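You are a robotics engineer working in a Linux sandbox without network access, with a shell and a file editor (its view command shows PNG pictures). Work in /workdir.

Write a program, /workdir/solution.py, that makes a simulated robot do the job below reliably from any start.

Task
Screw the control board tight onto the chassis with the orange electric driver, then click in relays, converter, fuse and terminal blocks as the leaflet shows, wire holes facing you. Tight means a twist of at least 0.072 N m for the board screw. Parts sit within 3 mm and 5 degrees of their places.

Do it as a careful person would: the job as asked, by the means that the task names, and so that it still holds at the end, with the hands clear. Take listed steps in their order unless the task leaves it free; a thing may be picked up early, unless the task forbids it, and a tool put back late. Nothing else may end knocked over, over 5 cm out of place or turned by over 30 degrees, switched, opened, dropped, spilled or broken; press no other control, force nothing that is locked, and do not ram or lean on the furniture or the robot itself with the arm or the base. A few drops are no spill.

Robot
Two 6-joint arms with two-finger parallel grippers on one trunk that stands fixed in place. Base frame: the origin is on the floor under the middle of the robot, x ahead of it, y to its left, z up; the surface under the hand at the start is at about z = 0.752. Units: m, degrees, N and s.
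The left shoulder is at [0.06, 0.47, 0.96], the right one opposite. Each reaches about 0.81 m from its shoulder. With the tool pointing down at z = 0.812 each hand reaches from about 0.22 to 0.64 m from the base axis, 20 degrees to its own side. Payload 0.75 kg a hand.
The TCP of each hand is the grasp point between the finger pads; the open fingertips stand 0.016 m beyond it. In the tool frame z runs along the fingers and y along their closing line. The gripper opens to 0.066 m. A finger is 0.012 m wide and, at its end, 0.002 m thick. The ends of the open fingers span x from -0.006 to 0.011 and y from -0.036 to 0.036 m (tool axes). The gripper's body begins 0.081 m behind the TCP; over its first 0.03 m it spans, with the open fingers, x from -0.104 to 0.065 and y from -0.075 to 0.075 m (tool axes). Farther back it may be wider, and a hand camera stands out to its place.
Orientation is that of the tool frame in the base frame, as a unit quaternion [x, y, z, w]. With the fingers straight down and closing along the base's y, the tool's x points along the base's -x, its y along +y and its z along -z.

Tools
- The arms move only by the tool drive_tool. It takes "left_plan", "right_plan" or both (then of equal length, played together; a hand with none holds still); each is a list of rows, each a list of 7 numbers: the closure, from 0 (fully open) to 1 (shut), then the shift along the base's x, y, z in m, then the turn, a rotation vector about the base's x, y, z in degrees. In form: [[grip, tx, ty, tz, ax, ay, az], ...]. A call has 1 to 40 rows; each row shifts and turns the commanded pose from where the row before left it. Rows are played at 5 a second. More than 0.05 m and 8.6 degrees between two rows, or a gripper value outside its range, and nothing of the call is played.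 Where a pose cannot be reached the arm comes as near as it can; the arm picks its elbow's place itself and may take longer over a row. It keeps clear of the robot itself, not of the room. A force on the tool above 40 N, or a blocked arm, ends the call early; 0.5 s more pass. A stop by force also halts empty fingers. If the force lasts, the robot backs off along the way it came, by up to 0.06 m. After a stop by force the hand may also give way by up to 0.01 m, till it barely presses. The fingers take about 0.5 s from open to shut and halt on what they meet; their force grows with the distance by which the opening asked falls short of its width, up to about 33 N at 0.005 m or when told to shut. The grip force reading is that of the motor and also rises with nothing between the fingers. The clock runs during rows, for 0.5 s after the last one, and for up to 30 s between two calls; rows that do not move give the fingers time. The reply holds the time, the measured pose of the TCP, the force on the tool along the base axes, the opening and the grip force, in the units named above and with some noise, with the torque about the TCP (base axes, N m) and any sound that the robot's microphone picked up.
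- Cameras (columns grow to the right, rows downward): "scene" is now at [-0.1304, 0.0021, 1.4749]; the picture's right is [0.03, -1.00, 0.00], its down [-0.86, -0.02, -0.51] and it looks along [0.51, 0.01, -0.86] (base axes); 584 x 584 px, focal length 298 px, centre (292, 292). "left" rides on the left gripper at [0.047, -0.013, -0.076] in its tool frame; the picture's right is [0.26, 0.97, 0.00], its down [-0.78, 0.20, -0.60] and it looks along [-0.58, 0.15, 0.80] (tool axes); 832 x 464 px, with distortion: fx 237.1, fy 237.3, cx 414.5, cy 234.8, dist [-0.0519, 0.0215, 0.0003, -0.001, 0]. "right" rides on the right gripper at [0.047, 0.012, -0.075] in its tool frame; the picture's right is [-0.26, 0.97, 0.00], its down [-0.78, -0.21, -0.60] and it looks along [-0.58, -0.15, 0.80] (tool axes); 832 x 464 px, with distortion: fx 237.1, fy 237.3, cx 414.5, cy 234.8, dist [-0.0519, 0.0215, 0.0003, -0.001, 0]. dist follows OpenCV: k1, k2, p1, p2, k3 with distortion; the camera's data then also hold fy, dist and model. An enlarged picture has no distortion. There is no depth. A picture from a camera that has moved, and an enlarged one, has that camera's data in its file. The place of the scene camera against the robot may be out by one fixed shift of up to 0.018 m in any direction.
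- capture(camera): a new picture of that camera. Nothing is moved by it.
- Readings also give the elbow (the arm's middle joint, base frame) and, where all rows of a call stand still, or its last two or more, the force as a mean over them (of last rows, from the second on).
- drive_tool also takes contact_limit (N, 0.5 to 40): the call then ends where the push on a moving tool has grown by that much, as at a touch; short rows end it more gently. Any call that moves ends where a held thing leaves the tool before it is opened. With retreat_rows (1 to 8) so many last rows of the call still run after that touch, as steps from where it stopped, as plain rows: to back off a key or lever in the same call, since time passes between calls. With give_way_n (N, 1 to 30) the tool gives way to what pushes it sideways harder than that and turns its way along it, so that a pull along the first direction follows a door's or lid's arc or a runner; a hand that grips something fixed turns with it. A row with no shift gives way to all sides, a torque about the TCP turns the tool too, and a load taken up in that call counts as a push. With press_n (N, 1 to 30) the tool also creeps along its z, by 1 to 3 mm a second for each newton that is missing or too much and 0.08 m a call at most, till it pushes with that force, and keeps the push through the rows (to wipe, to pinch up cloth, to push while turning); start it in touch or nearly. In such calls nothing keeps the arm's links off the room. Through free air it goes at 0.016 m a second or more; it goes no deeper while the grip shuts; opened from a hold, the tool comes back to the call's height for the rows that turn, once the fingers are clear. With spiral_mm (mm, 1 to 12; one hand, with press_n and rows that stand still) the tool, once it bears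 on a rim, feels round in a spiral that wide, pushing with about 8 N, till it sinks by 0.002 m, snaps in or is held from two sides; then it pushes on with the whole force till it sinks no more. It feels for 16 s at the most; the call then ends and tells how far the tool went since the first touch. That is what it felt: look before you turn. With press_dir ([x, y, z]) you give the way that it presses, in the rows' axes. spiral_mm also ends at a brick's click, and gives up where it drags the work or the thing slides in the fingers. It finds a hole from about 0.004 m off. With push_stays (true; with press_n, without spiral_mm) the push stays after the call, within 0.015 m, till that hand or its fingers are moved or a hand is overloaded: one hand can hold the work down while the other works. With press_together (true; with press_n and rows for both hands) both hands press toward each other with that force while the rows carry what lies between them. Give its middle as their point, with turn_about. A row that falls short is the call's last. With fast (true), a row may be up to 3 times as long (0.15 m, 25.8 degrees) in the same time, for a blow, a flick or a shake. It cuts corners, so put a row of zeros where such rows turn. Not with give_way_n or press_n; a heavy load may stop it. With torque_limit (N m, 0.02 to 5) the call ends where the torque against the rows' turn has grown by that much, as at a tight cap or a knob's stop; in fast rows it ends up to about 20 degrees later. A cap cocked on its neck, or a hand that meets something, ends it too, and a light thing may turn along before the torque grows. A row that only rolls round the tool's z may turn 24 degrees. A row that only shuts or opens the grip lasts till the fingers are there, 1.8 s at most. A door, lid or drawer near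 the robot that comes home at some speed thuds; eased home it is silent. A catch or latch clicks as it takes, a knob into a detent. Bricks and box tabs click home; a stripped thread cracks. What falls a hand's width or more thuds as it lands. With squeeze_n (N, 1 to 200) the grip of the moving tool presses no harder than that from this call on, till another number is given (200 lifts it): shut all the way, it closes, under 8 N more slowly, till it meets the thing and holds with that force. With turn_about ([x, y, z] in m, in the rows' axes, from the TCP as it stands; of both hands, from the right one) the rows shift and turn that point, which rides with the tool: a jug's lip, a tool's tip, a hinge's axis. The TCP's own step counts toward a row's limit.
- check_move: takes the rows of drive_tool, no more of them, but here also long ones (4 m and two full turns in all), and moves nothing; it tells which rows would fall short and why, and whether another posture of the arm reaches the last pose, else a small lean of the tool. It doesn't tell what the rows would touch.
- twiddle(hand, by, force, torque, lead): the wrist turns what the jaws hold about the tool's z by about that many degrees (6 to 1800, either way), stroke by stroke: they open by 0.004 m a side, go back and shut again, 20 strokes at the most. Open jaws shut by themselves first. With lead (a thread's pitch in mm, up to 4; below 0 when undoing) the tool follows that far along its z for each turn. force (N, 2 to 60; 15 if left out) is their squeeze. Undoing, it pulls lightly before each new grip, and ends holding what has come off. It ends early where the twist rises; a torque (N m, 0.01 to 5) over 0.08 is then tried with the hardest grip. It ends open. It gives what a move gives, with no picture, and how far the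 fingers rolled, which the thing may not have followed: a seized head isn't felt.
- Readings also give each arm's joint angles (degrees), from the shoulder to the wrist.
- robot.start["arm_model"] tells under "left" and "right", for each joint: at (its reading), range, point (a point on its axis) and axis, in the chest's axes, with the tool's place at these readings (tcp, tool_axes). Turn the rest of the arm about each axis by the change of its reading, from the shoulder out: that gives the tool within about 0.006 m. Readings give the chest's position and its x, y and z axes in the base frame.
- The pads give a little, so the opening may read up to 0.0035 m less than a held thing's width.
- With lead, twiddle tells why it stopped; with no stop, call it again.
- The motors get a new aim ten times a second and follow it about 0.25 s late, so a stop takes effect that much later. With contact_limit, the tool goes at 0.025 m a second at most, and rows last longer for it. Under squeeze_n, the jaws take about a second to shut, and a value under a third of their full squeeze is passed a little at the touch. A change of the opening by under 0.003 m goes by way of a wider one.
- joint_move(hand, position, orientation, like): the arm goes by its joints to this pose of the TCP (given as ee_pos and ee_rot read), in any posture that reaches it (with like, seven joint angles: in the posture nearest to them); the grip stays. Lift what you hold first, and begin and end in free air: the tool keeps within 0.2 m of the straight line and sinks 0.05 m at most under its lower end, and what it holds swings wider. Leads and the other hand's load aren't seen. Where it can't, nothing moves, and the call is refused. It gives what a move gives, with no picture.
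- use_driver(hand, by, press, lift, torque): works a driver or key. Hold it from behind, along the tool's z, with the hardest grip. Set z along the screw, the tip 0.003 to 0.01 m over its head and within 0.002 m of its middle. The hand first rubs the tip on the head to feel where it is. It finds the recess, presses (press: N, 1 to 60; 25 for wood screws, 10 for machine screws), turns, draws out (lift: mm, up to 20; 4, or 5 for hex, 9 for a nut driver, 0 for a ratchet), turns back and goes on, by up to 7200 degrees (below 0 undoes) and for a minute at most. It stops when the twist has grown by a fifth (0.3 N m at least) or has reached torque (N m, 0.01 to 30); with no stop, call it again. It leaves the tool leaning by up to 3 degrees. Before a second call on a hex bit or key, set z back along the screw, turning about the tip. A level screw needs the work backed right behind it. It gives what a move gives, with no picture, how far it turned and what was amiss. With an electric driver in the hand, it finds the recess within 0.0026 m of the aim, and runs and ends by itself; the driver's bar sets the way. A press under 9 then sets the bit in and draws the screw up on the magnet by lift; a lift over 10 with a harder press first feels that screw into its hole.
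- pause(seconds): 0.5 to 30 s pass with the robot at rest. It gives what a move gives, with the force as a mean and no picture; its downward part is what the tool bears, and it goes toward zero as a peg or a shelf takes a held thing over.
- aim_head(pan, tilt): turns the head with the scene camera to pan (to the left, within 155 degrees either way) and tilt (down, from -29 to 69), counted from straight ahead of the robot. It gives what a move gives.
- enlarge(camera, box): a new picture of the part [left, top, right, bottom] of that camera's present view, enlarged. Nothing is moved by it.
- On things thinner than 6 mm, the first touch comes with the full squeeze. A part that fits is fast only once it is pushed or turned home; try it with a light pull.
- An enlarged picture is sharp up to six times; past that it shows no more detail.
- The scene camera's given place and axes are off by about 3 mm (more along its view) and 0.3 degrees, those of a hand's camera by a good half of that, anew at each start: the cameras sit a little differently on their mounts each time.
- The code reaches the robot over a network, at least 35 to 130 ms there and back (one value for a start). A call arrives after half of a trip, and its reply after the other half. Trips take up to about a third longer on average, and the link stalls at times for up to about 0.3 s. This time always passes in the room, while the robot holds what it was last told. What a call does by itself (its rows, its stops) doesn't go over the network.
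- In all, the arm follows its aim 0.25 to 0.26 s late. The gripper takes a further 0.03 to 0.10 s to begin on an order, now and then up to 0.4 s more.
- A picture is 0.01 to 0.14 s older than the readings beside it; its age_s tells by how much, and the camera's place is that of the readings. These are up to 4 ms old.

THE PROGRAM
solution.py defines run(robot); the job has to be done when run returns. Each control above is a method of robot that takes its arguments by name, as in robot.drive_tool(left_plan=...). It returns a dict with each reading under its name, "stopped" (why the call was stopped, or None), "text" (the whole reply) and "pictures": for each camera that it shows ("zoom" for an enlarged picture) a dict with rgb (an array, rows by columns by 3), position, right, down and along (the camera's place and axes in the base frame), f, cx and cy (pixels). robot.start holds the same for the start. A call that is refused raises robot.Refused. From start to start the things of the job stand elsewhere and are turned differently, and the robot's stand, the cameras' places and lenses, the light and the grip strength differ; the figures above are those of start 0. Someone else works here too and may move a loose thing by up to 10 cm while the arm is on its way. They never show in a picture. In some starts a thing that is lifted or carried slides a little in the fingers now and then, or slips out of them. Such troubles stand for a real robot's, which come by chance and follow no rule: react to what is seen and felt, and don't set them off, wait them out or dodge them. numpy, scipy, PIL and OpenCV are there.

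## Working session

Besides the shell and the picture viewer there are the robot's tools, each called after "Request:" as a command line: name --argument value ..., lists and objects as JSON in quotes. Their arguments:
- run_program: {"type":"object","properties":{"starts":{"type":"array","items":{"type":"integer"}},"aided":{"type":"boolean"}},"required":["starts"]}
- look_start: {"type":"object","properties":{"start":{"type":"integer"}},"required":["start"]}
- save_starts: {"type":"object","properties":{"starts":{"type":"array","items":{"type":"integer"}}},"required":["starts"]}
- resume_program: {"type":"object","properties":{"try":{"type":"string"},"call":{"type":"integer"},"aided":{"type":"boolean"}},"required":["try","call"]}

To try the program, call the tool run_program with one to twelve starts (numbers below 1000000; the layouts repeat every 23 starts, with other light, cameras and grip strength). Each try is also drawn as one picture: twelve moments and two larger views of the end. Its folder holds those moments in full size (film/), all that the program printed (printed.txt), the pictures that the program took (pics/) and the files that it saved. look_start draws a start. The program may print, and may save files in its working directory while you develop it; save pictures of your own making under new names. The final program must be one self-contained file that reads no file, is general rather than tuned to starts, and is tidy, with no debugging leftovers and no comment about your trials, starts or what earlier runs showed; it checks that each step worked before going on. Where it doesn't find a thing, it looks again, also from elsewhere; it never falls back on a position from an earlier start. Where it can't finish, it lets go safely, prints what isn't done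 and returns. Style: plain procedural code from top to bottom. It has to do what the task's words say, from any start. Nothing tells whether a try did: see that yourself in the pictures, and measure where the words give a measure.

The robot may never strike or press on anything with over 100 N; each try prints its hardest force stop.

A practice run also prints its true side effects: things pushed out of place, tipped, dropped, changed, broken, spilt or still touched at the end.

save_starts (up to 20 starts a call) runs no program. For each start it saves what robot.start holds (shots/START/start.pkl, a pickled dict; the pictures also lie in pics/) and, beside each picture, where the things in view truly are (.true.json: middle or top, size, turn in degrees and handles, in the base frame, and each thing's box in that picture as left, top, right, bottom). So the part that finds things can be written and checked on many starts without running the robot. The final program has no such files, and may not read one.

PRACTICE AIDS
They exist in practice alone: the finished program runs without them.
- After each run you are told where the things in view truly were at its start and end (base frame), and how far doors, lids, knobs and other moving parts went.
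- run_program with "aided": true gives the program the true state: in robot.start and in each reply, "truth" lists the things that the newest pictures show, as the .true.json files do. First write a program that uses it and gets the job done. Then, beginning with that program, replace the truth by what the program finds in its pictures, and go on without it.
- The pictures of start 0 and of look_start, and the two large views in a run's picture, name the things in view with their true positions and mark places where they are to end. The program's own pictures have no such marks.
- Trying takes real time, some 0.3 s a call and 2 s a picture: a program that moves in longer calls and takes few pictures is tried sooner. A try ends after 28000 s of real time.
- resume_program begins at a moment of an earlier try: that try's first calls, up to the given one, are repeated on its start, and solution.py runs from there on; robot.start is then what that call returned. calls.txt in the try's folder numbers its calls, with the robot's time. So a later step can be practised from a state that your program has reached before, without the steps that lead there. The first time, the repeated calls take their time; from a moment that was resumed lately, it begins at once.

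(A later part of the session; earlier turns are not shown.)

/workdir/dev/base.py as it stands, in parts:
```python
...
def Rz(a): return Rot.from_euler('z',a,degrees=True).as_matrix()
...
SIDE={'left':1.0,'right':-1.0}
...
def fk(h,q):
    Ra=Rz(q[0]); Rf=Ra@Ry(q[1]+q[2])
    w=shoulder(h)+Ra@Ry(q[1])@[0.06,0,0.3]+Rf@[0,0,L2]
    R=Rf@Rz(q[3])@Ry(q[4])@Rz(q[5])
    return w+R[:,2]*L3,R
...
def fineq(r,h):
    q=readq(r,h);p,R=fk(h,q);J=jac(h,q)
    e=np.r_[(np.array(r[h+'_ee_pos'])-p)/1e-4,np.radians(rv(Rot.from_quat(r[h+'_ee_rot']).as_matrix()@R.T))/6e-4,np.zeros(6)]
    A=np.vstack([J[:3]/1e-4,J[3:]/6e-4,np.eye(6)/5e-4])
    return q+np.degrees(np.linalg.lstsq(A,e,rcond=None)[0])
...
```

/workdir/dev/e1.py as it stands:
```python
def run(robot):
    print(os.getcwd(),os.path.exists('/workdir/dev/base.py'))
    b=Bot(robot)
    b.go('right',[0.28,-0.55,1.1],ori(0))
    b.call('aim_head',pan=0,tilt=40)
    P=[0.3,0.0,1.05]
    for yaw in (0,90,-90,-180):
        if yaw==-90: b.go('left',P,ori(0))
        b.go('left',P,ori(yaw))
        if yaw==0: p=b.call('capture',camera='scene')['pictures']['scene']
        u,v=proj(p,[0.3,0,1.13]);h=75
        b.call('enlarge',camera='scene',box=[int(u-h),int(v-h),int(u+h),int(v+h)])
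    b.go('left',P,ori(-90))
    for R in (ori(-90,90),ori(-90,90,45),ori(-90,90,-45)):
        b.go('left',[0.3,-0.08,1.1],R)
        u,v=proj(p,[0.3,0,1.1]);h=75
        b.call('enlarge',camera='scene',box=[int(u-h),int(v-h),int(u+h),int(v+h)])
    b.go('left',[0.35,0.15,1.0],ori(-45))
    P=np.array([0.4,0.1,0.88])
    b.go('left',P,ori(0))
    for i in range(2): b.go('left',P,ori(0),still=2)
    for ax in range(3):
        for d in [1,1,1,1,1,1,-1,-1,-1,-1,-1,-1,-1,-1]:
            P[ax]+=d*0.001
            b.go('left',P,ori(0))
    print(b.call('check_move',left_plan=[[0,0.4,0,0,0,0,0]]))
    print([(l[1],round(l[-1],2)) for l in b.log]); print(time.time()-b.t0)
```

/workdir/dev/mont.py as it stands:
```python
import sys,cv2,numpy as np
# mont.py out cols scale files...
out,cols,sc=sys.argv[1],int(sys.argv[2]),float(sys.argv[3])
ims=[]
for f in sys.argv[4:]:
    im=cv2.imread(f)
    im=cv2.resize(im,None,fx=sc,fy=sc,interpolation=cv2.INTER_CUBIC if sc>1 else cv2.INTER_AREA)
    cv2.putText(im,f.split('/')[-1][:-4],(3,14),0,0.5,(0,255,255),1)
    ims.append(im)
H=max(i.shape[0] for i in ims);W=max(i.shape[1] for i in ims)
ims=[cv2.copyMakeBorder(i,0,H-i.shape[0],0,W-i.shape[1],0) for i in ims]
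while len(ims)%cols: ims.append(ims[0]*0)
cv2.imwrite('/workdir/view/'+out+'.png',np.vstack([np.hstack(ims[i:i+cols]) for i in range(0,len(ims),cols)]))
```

View /workdir/view/a.png

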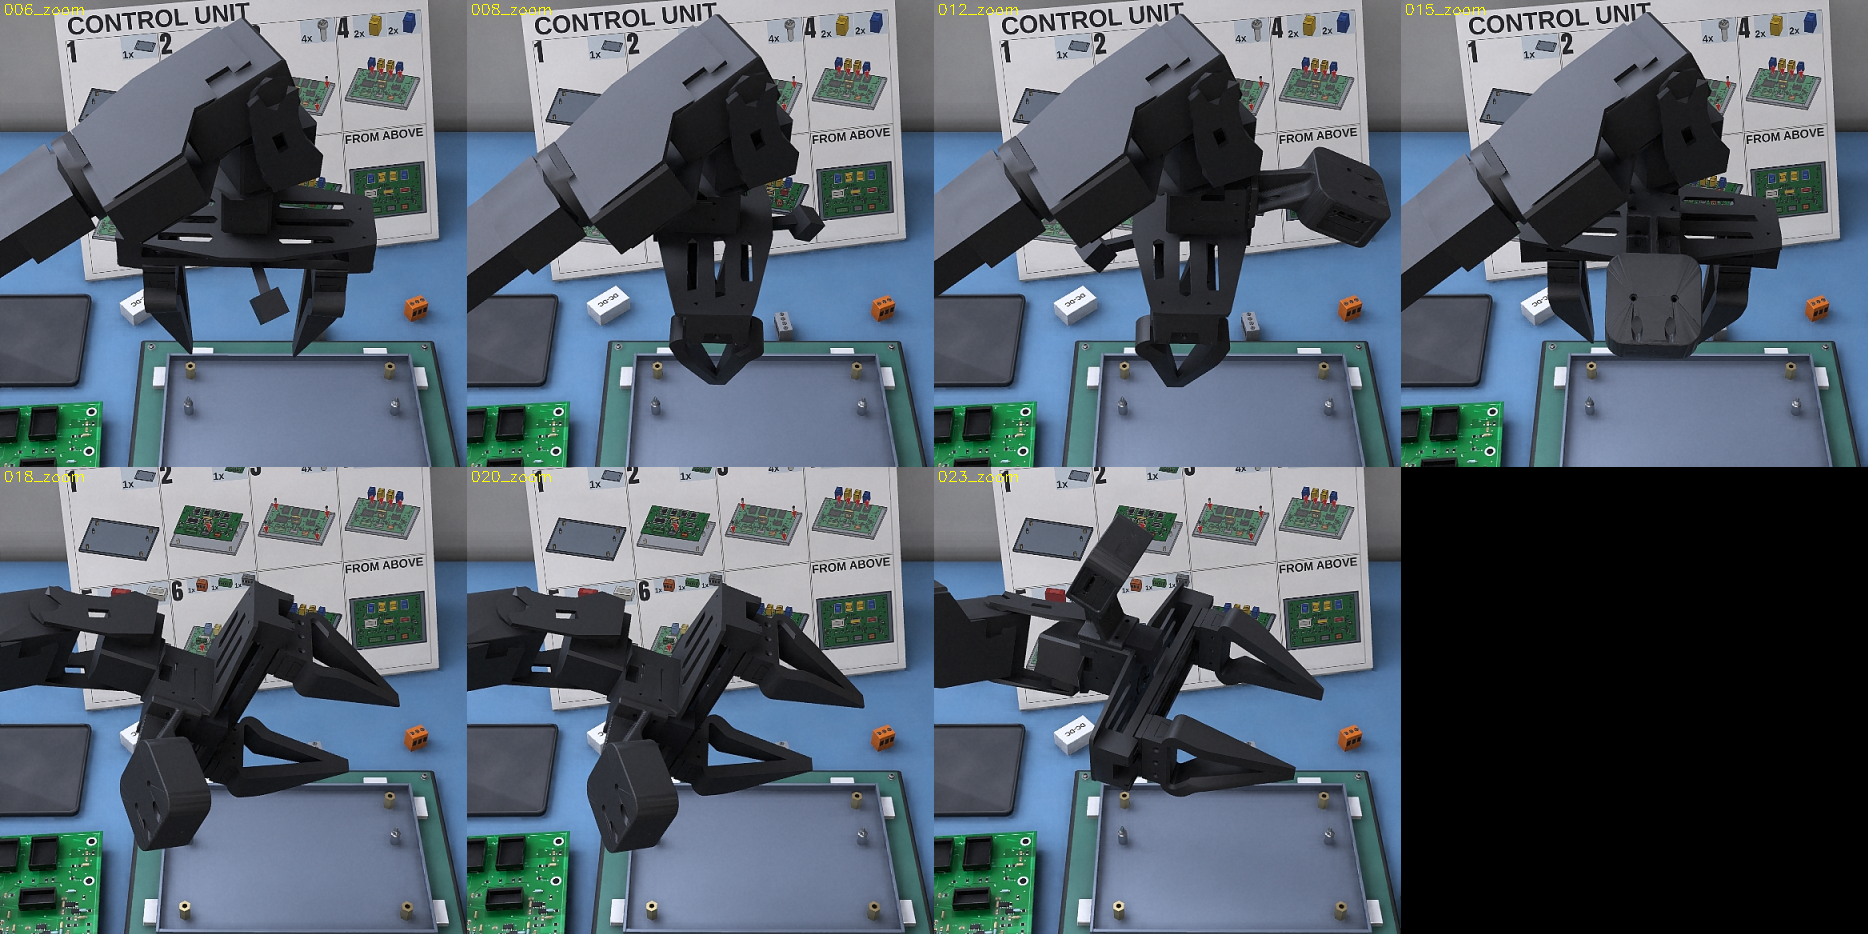

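```bash
cd /workdir; sed -i "s/for t in r\['truth'\]}/for t in r['truth']+robot.start['truth']}/" dev/e3.py; cat dev/base.py dev/e3.py > solution.py; rm -f view/a.png
```

```text
(no output)
```

Request:
run_program --starts '[0,18]' --aided true

```text
start 0: the program ran to its end; ended at 176 s after 154 calls; force stops 0; side effects: none; picture: runs/007_start0/film.png
truly, at the start (base frame, m): control board middle [0.374, 0.239, 0.775], turned -86.0 degrees; board screw middle [0.487, -0.31, 0.75], turned 18.0 degrees; board screw middle [0.313, -0.168, 0.75], turned 0.0 degrees; board screw middle [0.329, -0.235, 0.75], turned 98.0 degrees; board screw middle [0.499, -0.431, 0.75], turned 150.0 degrees; blue relay middle [0.425, 0.432, 0.757], turned 49.0 degrees; yellow relay middle [0.588, 0.327, 0.761], turned -63.0 degrees; yellow relay middle [0.499, 0.501, 0.757], turned -95.0 degrees; blue relay middle [0.273, -0.005, 0.757], turned 63.0 degrees; white converter middle [0.594, 0.108, 0.749], turned 131.0 degrees; red fuse carrier middle [0.702, 0.248, 0.753], turned -32.0 degrees; grey terminal block middle [0.561, -0.081, 0.751], turned -171.0 degrees; green terminal block middle [0.376, -0.221, 0.751], turned 4.0 degrees; orange terminal block middle [0.589, -0.192, 0.751], turned -65.0 degrees; control chassis middle [0.43, -0.05, 0.765], turned -90.0 degrees; electric cross screwdriver middle [0.574, -0.338, 0.899], turned -90.0 degrees
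truly, at the end (base frame, m): control board middle [0.374, 0.239, 0.775], turned -86.0 degrees; board screw middle [0.487, -0.31, 0.75], turned 18.0 degrees; board screw middle [0.313, -0.168, 0.75], turned 0.0 degrees; board screw middle [0.329, -0.235, 0.75], turned 98.0 degrees; board screw middle [0.499, -0.431, 0.75], turned 150.0 degrees; blue relay middle [0.425, 0.432, 0.757], turned 49.0 degrees; yellow relay middle [0.588, 0.327, 0.761], turned -63.0 degrees; yellow relay middle [0.499, 0.501, 0.757], turned -95.0 degrees; blue relay middle [0.273, -0.005, 0.757], turned 63.0 degrees; white converter middle [0.594, 0.108, 0.749], turned 131.0 degrees; red fuse carrier middle [0.702, 0.248, 0.753], turned -32.0 degrees; grey terminal block middle [0.561, -0.081, 0.751], turned -171.0 degrees; green terminal block middle [0.376, -0.221, 0.751], turned 4.0 degrees; orange terminal block middle [0.589, -0.192, 0.751], turned -65.0 degrees; cross screwdriver middle [0.575, -0.424, 0.841], turned -90.0 degrees
truly, parts that move: way bar (green end pushed in: it drives in; red: o slides from -5 (shut) to 5 (open) mm: 5 at the start, 5 to 5 on the way, 5 at the end

start 18: the program ran to its end; ended at 174 s after 154 calls; force stops 0; side effects: none; picture: runs/007_start18/film.png
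truly, at the start (base frame, m): control board middle [0.357, 0.31, 0.775], turned -78.0 degrees; board screw middle [0.455, -0.438, 0.75], turned -149.0 degrees; board screw middle [0.539, -0.178, 0.75], turned 35.0 degrees; board screw middle [0.48, -0.265, 0.75], turned 180.0 degrees; board screw middle [0.299, -0.399, 0.75], turned -24.0 degrees; blue relay middle [0.273, 0.139, 0.757], turned 0.0 degrees; yellow relay middle [0.566, 0.247, 0.761], turned 24.0 degrees; yellow relay middle [0.594, 0.503, 0.757], turned 14.0 degrees; blue relay middle [0.707, 0.292, 0.757], turned -68.0 degrees; white converter middle [0.582, 0.092, 0.749], turned -163.0 degrees; red fuse carrier middle [0.609, -0.008, 0.753], turned -74.0 degrees; grey terminal block middle [0.498, -0.33, 0.751], turned -60.0 degrees; green terminal block middle [0.573, -0.104, 0.751], turned 68.0 degrees; orange terminal block middle [0.503, -0.409, 0.751], turned 66.0 degrees; control chassis middle [0.43, 0.0, 0.765], turned -90.0 degrees; electric cross screwdriver middle [0.574, -0.288, 0.899], turned -90.0 degrees
truly, at the end (base frame, m): control board middle [0.357, 0.31, 0.775], turned -78.0 degrees; board screw middle [0.539, -0.178, 0.75], turned 35.0 degrees; board screw middle [0.48, -0.265, 0.75], turned 180.0 degrees; board screw middle [0.299, -0.399, 0.75], turned -24.0 degrees; blue relay middle [0.273, 0.139, 0.757], turned 0.0 degrees; yellow relay middle [0.566, 0.247, 0.761], turned 24.0 degrees; yellow relay middle [0.594, 0.503, 0.757], turned 14.0 degrees; blue relay middle [0.707, 0.292, 0.757], turned -68.0 degrees; white converter middle [0.582, 0.092, 0.749], turned -163.0 degrees; red fuse carrier middle [0.609, -0.008, 0.753], turned -74.0 degrees; grey terminal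 block middle [0.498, -0.33, 0.751], turned -60.0 degrees; green terminal block middle [0.573, -0.104, 0.751], turned 68.0 degrees; orange terminal block middle [0.503, -0.409, 0.751], turned 66.0 degrees
truly, parts that move: way bar (green end pushed in: it drives in; red: o slides from -5 (shut) to 5 (open) mm: 5 at the start, 5 to 5 on the way, 5 at the end
```

```bash
cd /workdir; cat runs/007*/out.txt; P=runs/007_start0/pics; ls $P | grep png | tr '\n' ' '; for f in $(ls $P/*zoom.json | sed -n '6p;12,13p'); do cat $f; echo; python3 -c "import cv2;print(cv2.imread('${f%.json}.png').shape)"; done; python3 dev/mont.py a 3 0.75 $(ls $P/*zoom.png | sed -n '6,8p;14,16p;42,47p')
```

```text
10 left t 7.8 err mm [ 2.   0.3 -5. ] deg [-0.46  0.92 -0.23] F [1.2, 1.9, 0.8] open 0.0659 0.1 None 
12 left t 9.2 err mm [ 1.3  0.8 -4.7] deg [-0.46  0.8  -0.23] F [2.3, 1.1, 0.3] open 0.033 0.0 None 
14 left t 10.7 err mm [ 1.2  0.7 -4.7] deg [-0.46  0.8  -0.23] F [0.7, 0.3, 0.7] open 0.0 25.7 None 
16 left t 12.4 err mm [ 1.1  0.5 -4.7] deg [-0.46  0.8  -0.23] F [2.9, 1.2, 1.0] open 0.0659 0.1 None 
17 right t 13.6 err mm [ 0.9 -0.8 -4.8] deg [0.57 0.92 0.  ] F [1.9, -0.9, 0.5] open 0.0659 0.1 None 
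19 right t 15.0 err mm [ 0.8 -0.7 -4.9] deg [0.57 0.92 0.  ] F [2.3, -0.8, 0.9] open 0.033 0.0 None 
21 right t 16.5 err mm [ 0.6 -0.6 -4.9] deg [0.57 0.92 0.  ] F [1.8, -1.0, 2.0] open 0.0 26.2 None 
23 right t 18.2 err mm [ 0.6 -0.6 -4.9] deg [0.57 0.92 0.  ] F [0.5, -0.8, 0.5] open 0.0657 0.2 None 
10 left t 7.7 err mm [ 1.5  0.9 -4.8] deg [-0.57  0.92  0.11] F [1.3, 0.9, -0.3] open 0.0659 0.1 None 
12 left t 9.2 err mm [ 1.4  0.8 -4.9] deg [-0.57  0.92  0.11] F [1.5, 1.9, 0.8] open 0.0329 0.0 None 
14 left t 10.7 err mm [ 1.3  0.7 -5. ] deg [-0.57  0.92  0.11] F [1.1, 1.5, 1.2] open 0.0 21.9 None 
16 left t 12.4 err mm [ 1.3  0.9 -5. ] deg [-0.57  0.92  0.11] F [1.9, 1.2, 1.4] open 0.0659 0.1 None 
17 right t 13.6 err mm [ 2.1 -0.1 -4.8] deg [0.34 0.69 0.  ] F [1.3, -0.3, 1.0] open 0.0659 0.1 None 
19 right t 15.1 err mm [ 1.6 -0.1 -4.6] deg [0.23 0.92 0.  ] F [1.6, -0.5, 0.3] open 0.0329 0.1 None 
21 right t 16.6 err mm [ 1.4 -0.2 -4.6] deg [0.23 0.92 0.  ] F [1.7, -1.6, 0.8] open 0.0 22.5 None 
23 right t 18.3 err mm [ 1.1 -0.4 -4.6] deg [0.23 0.92 0.  ] F [2.6, -1.6, 0.9] open 0.0659 0.1 None 
000_left.png 000_right.png 000_scene.png 005_scene.png 006_zoom.png 007_zoom.png 008_zoom.png 009_zoom.png 010_zoom.png 012_zoom.png 014_zoom.png 016_zoom.png 020_zoom.png 022_zoom.png 024_zoom.png 027_zoom.png 028_zoom.png 031_zoom.png 035_zoom.png 038_zoom.png 042_zoom.png 045_zoom.png 049_zoom.png 053_zoom.png 056_zoom.png 060_zoom.png 064_zoom.png 067_zoom.png 071_zoom.png 074_zoom.png 078_zoom.png 083_zoom.png 087_zoom.png 090_zoom.png 094_zoom.png 097_zoom.png 101_zoom.png 104_zoom.png 108_zoom.png 111_zoom.png 115_zoom.png 118_zoom.png 121_zoom.png 125_zoom.png 128_zoom.png 133_zoom.png 137_zoom.png 140_zoom.png 144_zoom.png 147_zoom.png 150_zoom.png 154_zoom.png 157_zoom.png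 161_zoom.png 164_zoom.png 167_zoom.png 171_zoom.png 174_zoom.png 177_zoom.png {"position": [0.2353, 0.6095, 1.1712], "right": [-0.2532, 0.9674, -0.0023], "down": [0.7857, 0.207, 0.5829], "along": [0.5644, 0.1457, -0.8125], "f": 228.4, "cx": 413.6, "cy": 233.3, "age_s": 0.037}
(461, 832, 3)
{"position": [0.2339, 0.609, 1.1711], "right": [-0.2535, 0.9673, -0.004], "down": [0.7843, 0.208, 0.5844], "along": [0.5661, 0.1451, -0.8115], "f": 536.2, "cx": 449.3, "cy": 311.5, "age_s": 0.016}
(461, 832, 3)
{"position": [0.2339, 0.609, 1.1711], "right": [-0.2535, 0.9673, -0.004], "down": [0.7843, 0.208, 0.5844], "along": [0.5661, 0.1451, -0.8115], "f": 536.2, "cx": 564.6, "cy": 311.5, "age_s": 0.04}
(461, 832, 3)
```

View /workdir/view/a.png

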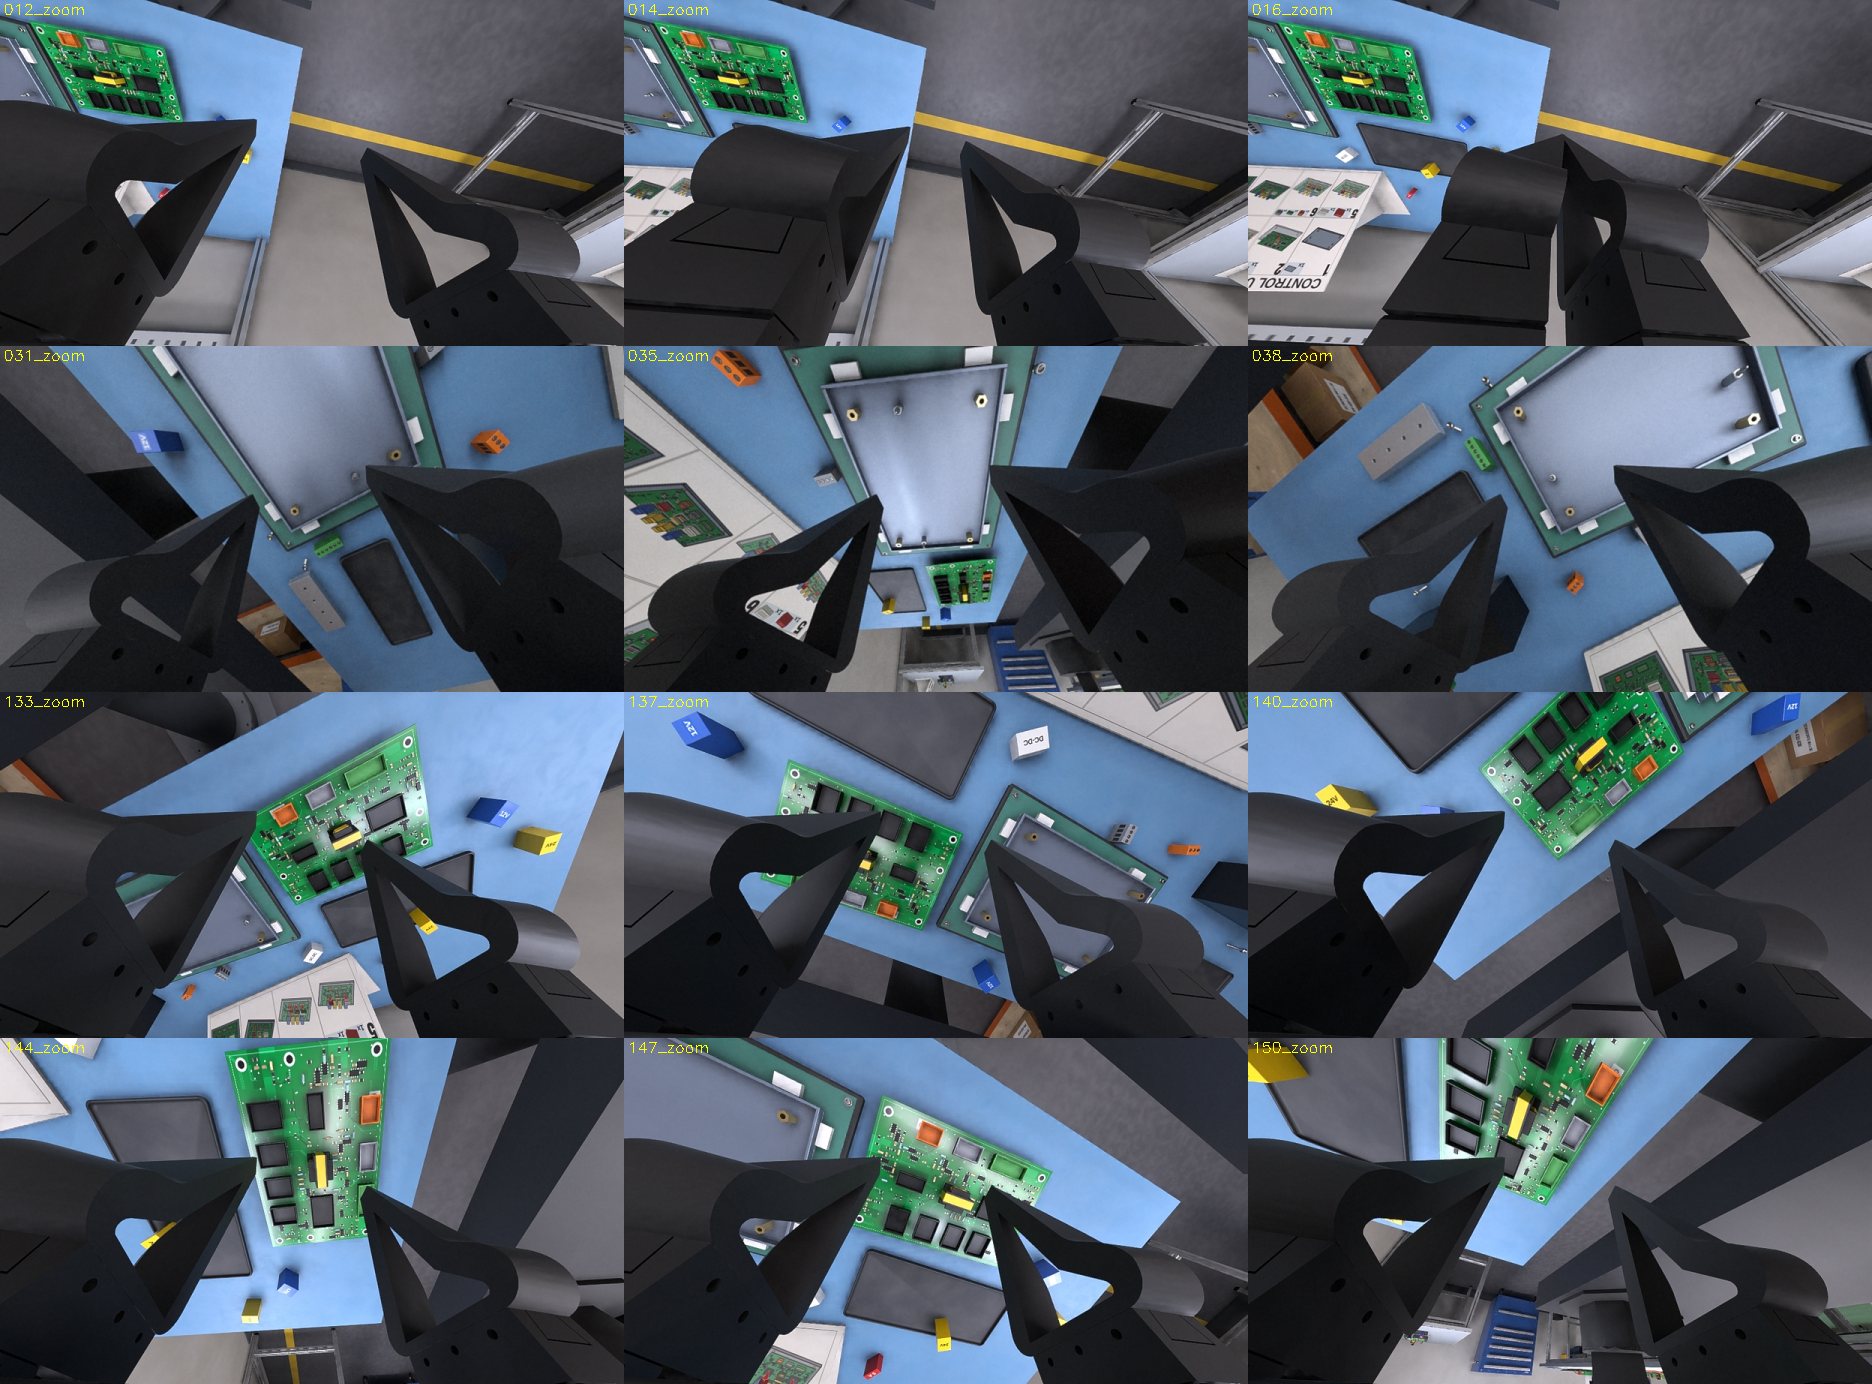

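```bash
cd /workdir; cat > dev/util.py <<'E'
import sys,glob,json
sys.path.insert(0,'/workdir/dev')
from base import *
def loadpic(f):
    p=json.load(open(f[:-4]+'.json'))
    for k in ('position','right','down','along'): p[k]=np.array(p[k])
    p['rgb']=cv2.imread(f)[:,:,::-1].copy(); p['file']=f
    return p
def loadrun(run):
    """pictures of a run, each with its camera's name and the readings beside it"""
    L=pickle.load(open(f'/workdir/runs/{run}/log.pkl','rb'))
    F=sorted([f for f in glob.glob(f'/workdir/runs/{run}/pics/*.png') if '/000_' not in f],key=lambda f:int(f.split('/')[-1].split('_')[0]))
    C=[l for l in L if l[1] in('capture','enlarge')]
    out=[]
    for f,l in zip(F[-len(C):],C):
        p=loadpic(f);p['cam']=l[2]['camera'];p['r']=l[4];p['n']=l[0];p['cmd']=l[5];out.append(p)
    return out
def projs(p,P):
    d=np.asarray(P)-p['position'];z=d@p['along']
    return np.stack([p['cx']+p['f']*(d@p['right'])/z,p['cy']+p['f']*(d@p['down'])/z],-1)
def rect(p,c,R,z,xr,yr,s=5000,grid=0.01):
    xs=np.arange(xr[1],xr[0],-1/s);ys=np.arange(yr[1],yr[0],-1/s)
    X,Y=np.meshgrid(xs,ys,indexing='ij')
    uv=projs(p,np.stack([X,Y,X*0+z],-1)@R.T+c).astype(np.float32)-0.5
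    im=cv2.remap(p['rgb'][:,:,::-1].copy(),uv[...,0],uv[...,1],cv2.INTER_CUBIC)
    if grid:
      for x in np.arange(np.ceil(xr[0]/grid),xr[1]/grid):
        v=int(round((xr[1]-x*grid)*s));im[v:v+1,::6]=(255,0,255);cv2.putText(im,'%d'%(x*grid*1000+np.sign(x)*.1),(0,v),0,0.4,(0,255,255))
      for y in np.arange(np.ceil(yr[0]/grid),yr[1]/grid):
        u=int(round((yr[1]-y*grid)*s));im[::6,u:u+1]=(255,0,255);cv2.putText(im,'%d'%(y*grid*1000+np.sign(y)*.1),(u,10),0,0.4,(0,255,255))
    return im
def show(name,ims,cols=1,sc=1):
    ims=[cv2.resize(i,None,fx=sc,fy=sc,interpolation=cv2.INTER_CUBIC if sc>1 else cv2.INTER_AREA) for i in ims]
    H=max(i.shape[0] for i in ims);W=max(i.shape[1] for i in ims)
    ims=[cv2.copyMakeBorder(i,0,H-i.shape[0],0,W-i.shape[1],0) for i in ims]
    while len(ims)%cols: ims.append(ims[0]*0)
    cv2.imwrite('/workdir/view/'+name+'.jpg',np.vstack([np.hstack(ims[i:i+cols]) for i in range(0,len(ims),cols)]),[cv2.IMWRITE_JPEG_QUALITY,88])
E
cat > /tmp/a.py <<'E'
import sys;sys.path.insert(0,'/workdir/dev')
from util import *
P=loadrun('007_start0')
c=np.array([0.374,0.239,0.762])
a=rect(P[3],c,Rz(4),0,(-.085,.085),(-.12,.12));b=rect(P[4],c,Rz(4),0,(-.085,.085),(-.12,.12))
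a[:,:600]=b[:,:600]
show('a',[a])
c=np.array([0.43,-0.05,0.752])
a=rect(P[1],c,Rz(0),0,(-.13,.13),(-.17,.17),3500);b=rect(P[2],c,Rz(0),0,(-.13,.13),(-.17,.17),3500)
a[:,:600]=b[:,:600]
show('b',[a])
E
python3 /tmp/a.py
```

```text
(no output)
```

View /workdir/view/a.jpg

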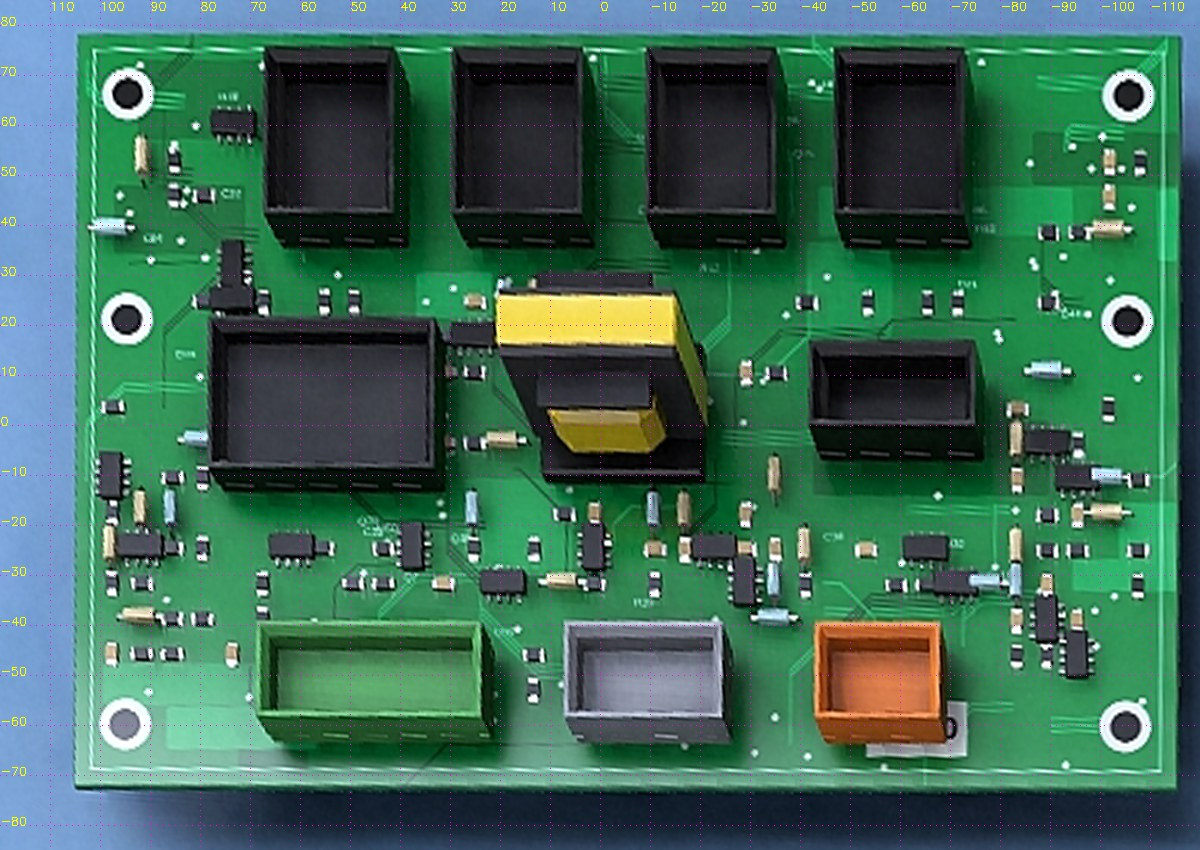

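View /workdir/view/b.jpg

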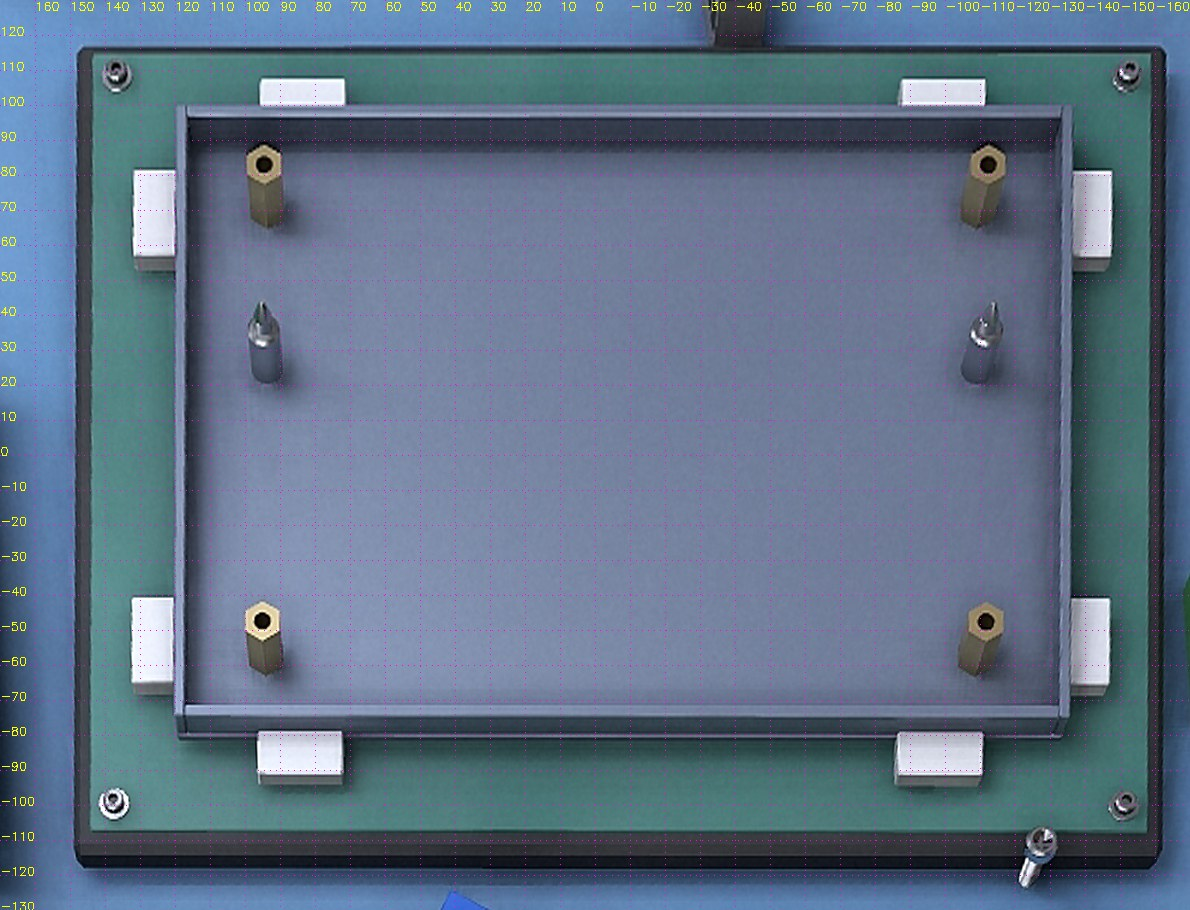

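```bash
cd /workdir; cat > /tmp/a.py <<'E'
import sys;sys.path.insert(0,'/workdir/dev')
from util import *
P=loadrun('007_start18')
ims=[]
for p in P[6:9]:
    im=(255*(p['rgb'][120:,:,::-1]/255.)**0.5).astype(np.uint8)
    im=cv2.resize(im,None,fx=1.5,fy=1.5,interpolation=cv2.INTER_CUBIC)
    for u in range(0,832,50):
        im[::5,int(u*1.5)]=(255,0,255);cv2.putText(im,str(u),(int(u*1.5),10),0,0.4,(0,0,255))
    for v in range(150,461,50):
        im[int((v-120)*1.5),::5]=(255,0,255);cv2.putText(im,str(v),(0,int((v-120)*1.5)),0,0.4,(0,255,255))
    ims.append(im)
show('a',ims)
for h in SIDE:
  A=[]
  for run in ('007_start0','007_start18'):
    for p in loadrun(run):
        if p['cam']==h:
            t,R=fk(h,fineq(p['r'],h));A.append(np.r_[R.T@(p['position']-t),(R.T@np.array([p['right'],p['down'],p['along']]).T).T.ravel()])
  print(h,np.median(A,0),np.std(A,0))
print([l[3].keys() for l in pickle.load(open('runs/007_start0/log.pkl','rb')) if l[1]=='enlarge'][0])
E
python3 /tmp/a.py
```

```text
left [ 0.047  -0.0125 -0.0752  0.2567  0.9665  0.     -0.775   0.2058 -0.5973 -0.5772  0.1533  0.802 ] [0.0005 0.0005 0.0002 0.0006 0.0002 0.001  0.0006 0.0007 0.0008 0.0008 0.0009 0.0006]
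right [ 0.0472  0.0126 -0.0756 -0.2561  0.9667 -0.0006 -0.7752 -0.2056 -0.5976 -0.5776 -0.1526  0.8018] [0.0003 0.0003 0.0001 0.0005 0.0001 0.0009 0.0007 0.0007 0.001  0.0009 0.0008 0.0007]
dict_keys(['stopped', 'text', '6.00 times; it has an f, cx and cy of its own', 'truth'])
```

View /workdir/view/a.jpg

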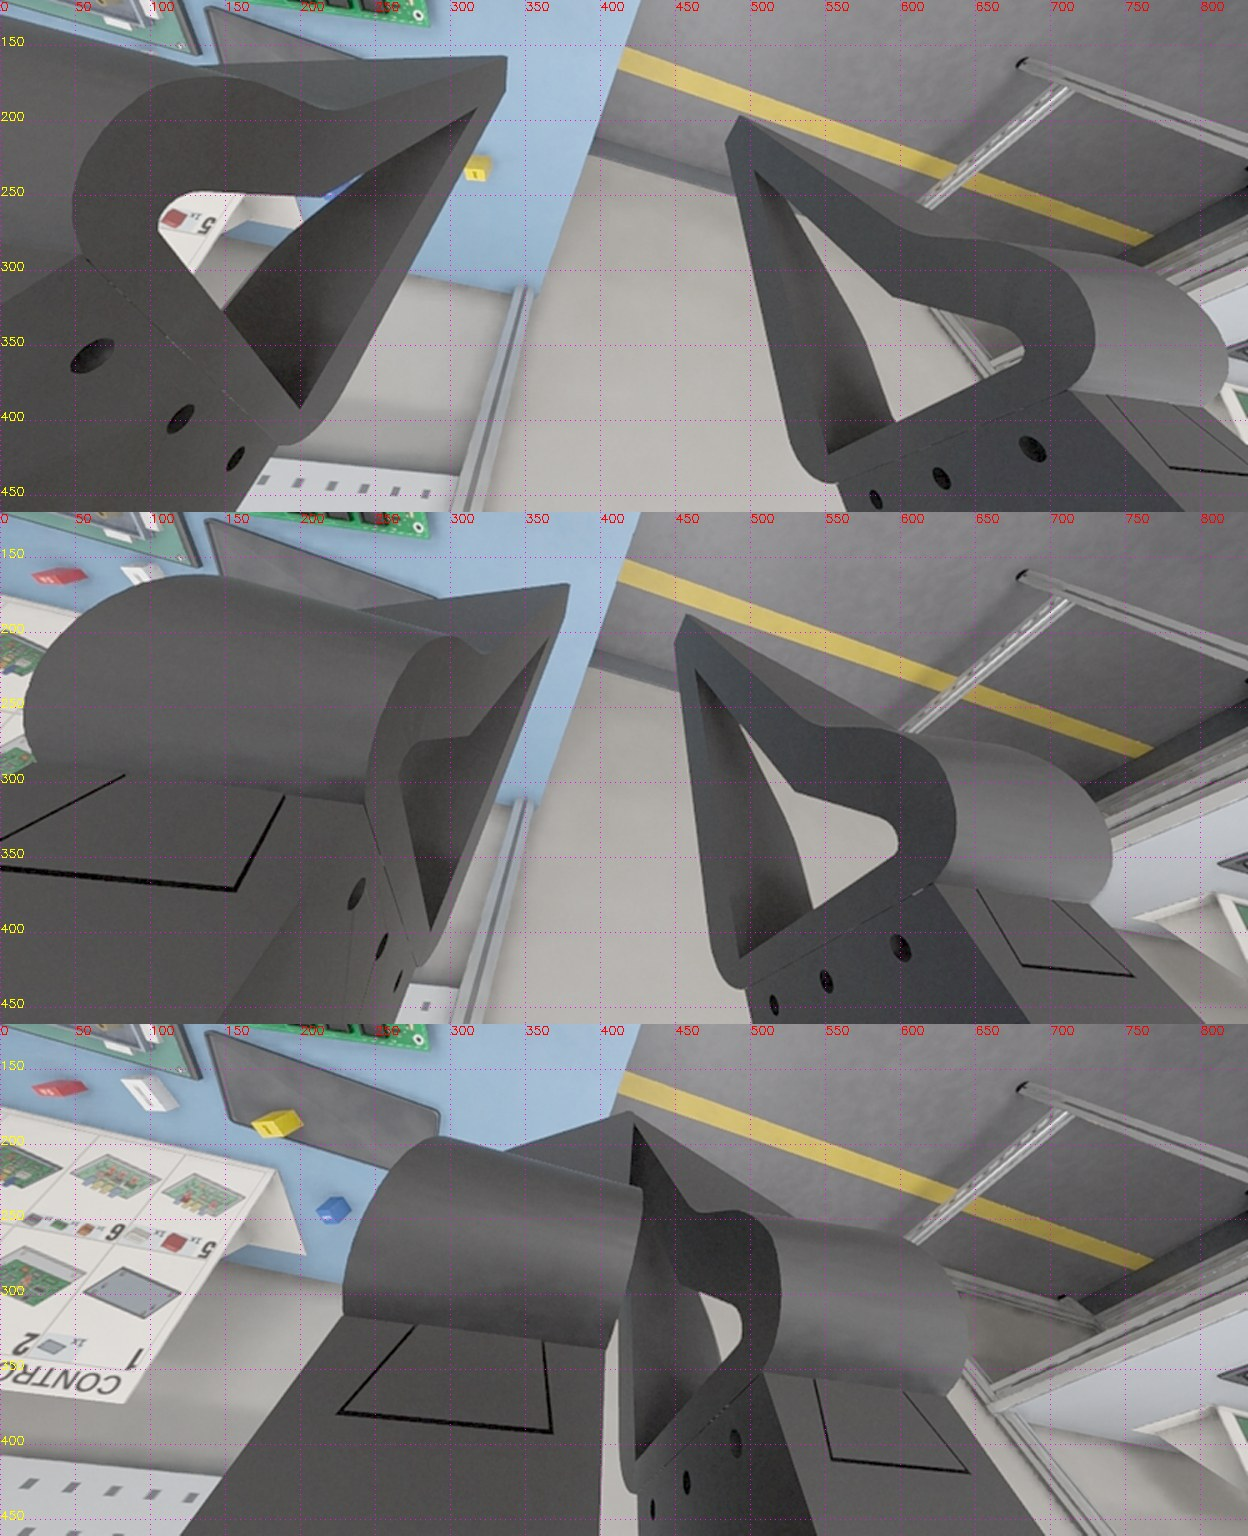

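```bash
cd /workdir; cat > /tmp/a.py <<'E'
import sys;sys.path.insert(0,'/workdir/dev')
from util import *
C=np.array([0.047,-0.0125,-0.0754]);A=np.array([[0.2564,0.9666,0],[-0.7751,0.2057,-0.5974],[-0.5774,0.153,0.802]])
def tri(obs,s):
    M=np.zeros((3,3));b=np.zeros(3)
    for (u,v),o in zip(obs,(0.0659,0.033,0)):
        d=A.T@[(u-413.6)/228.4,(v-233.3)/228.4,1];d/=np.linalg.norm(d);N=np.eye(3)-np.outer(d,d)
        M+=N;b+=N@(C-[0,s*o/2,0])
    return np.linalg.solve(M,b)*1000
for n,o,s in [('tip+',[(492.5,197),(457,188),(420,178)],1),('tip-',[(483,216),(450,207)],1),('base in+',[(712,381),(620,367),(508,353)],1),('base out+',[(799,391),(722,380),(630,368)],1),('base in-',[(556,442),(496,438),(427,432)],1),('lobe',[(730,345),(637,325),(520,300)],1),('concave',[(605,275),(545,263),(468,245)],1),('hole apex',[(503,234),(463,224)],1),('tip+',[(337,157),(379,168),(420,178)],-1),('tip-',[(337,181),(376,190)],-1),('base in+',[(57,293),(243,314),(403,337)],-1),('base out+',[(24,288),(229,314)],-1)]:
    print(n,s,tri(o,s).round(1))
# finger tips across starts
ims=[]
for s in range(8):
    d=pickle.load(open(f'/workdir/shots/{s}/start.pkl','rb'))
    im=d['pictures']['left']['rgb'][140:240,310:520,::-1].copy();im=cv2.resize(im,None,fx=2,fy=2);im[::4,56]=(255,0,255);im[36,::4]=(255,0,255);im[::4,370]=(255,0,255);ims.append(im)
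show('a',ims,4)
E
python3 /tmp/a.py
```

```text
tip+ 1 [10.7 -0.2 14. ]
tip- 1 [ 0.4  0.4 14.7]
base in+ 1 [ 22.3   6.1 -61.6]
base out+ 1 [ 22.2  24.9 -61.2]
base in- 1 [-15.8   7.3 -61.1]
lobe 1 [ 28.2   5.4 -58.9]
concave 1 [ 21.6   5.7 -40.4]
hole apex 1 [ 5.4  0.9 -5.6]
tip+ -1 [11.7 -0.5 11.9]
tip- -1 [ 0.6 -0.4 14.4]
base in+ -1 [ 22.2  -7.4 -61.5]
base out+ -1 [ 22.9  -8.6 -62.1]
```

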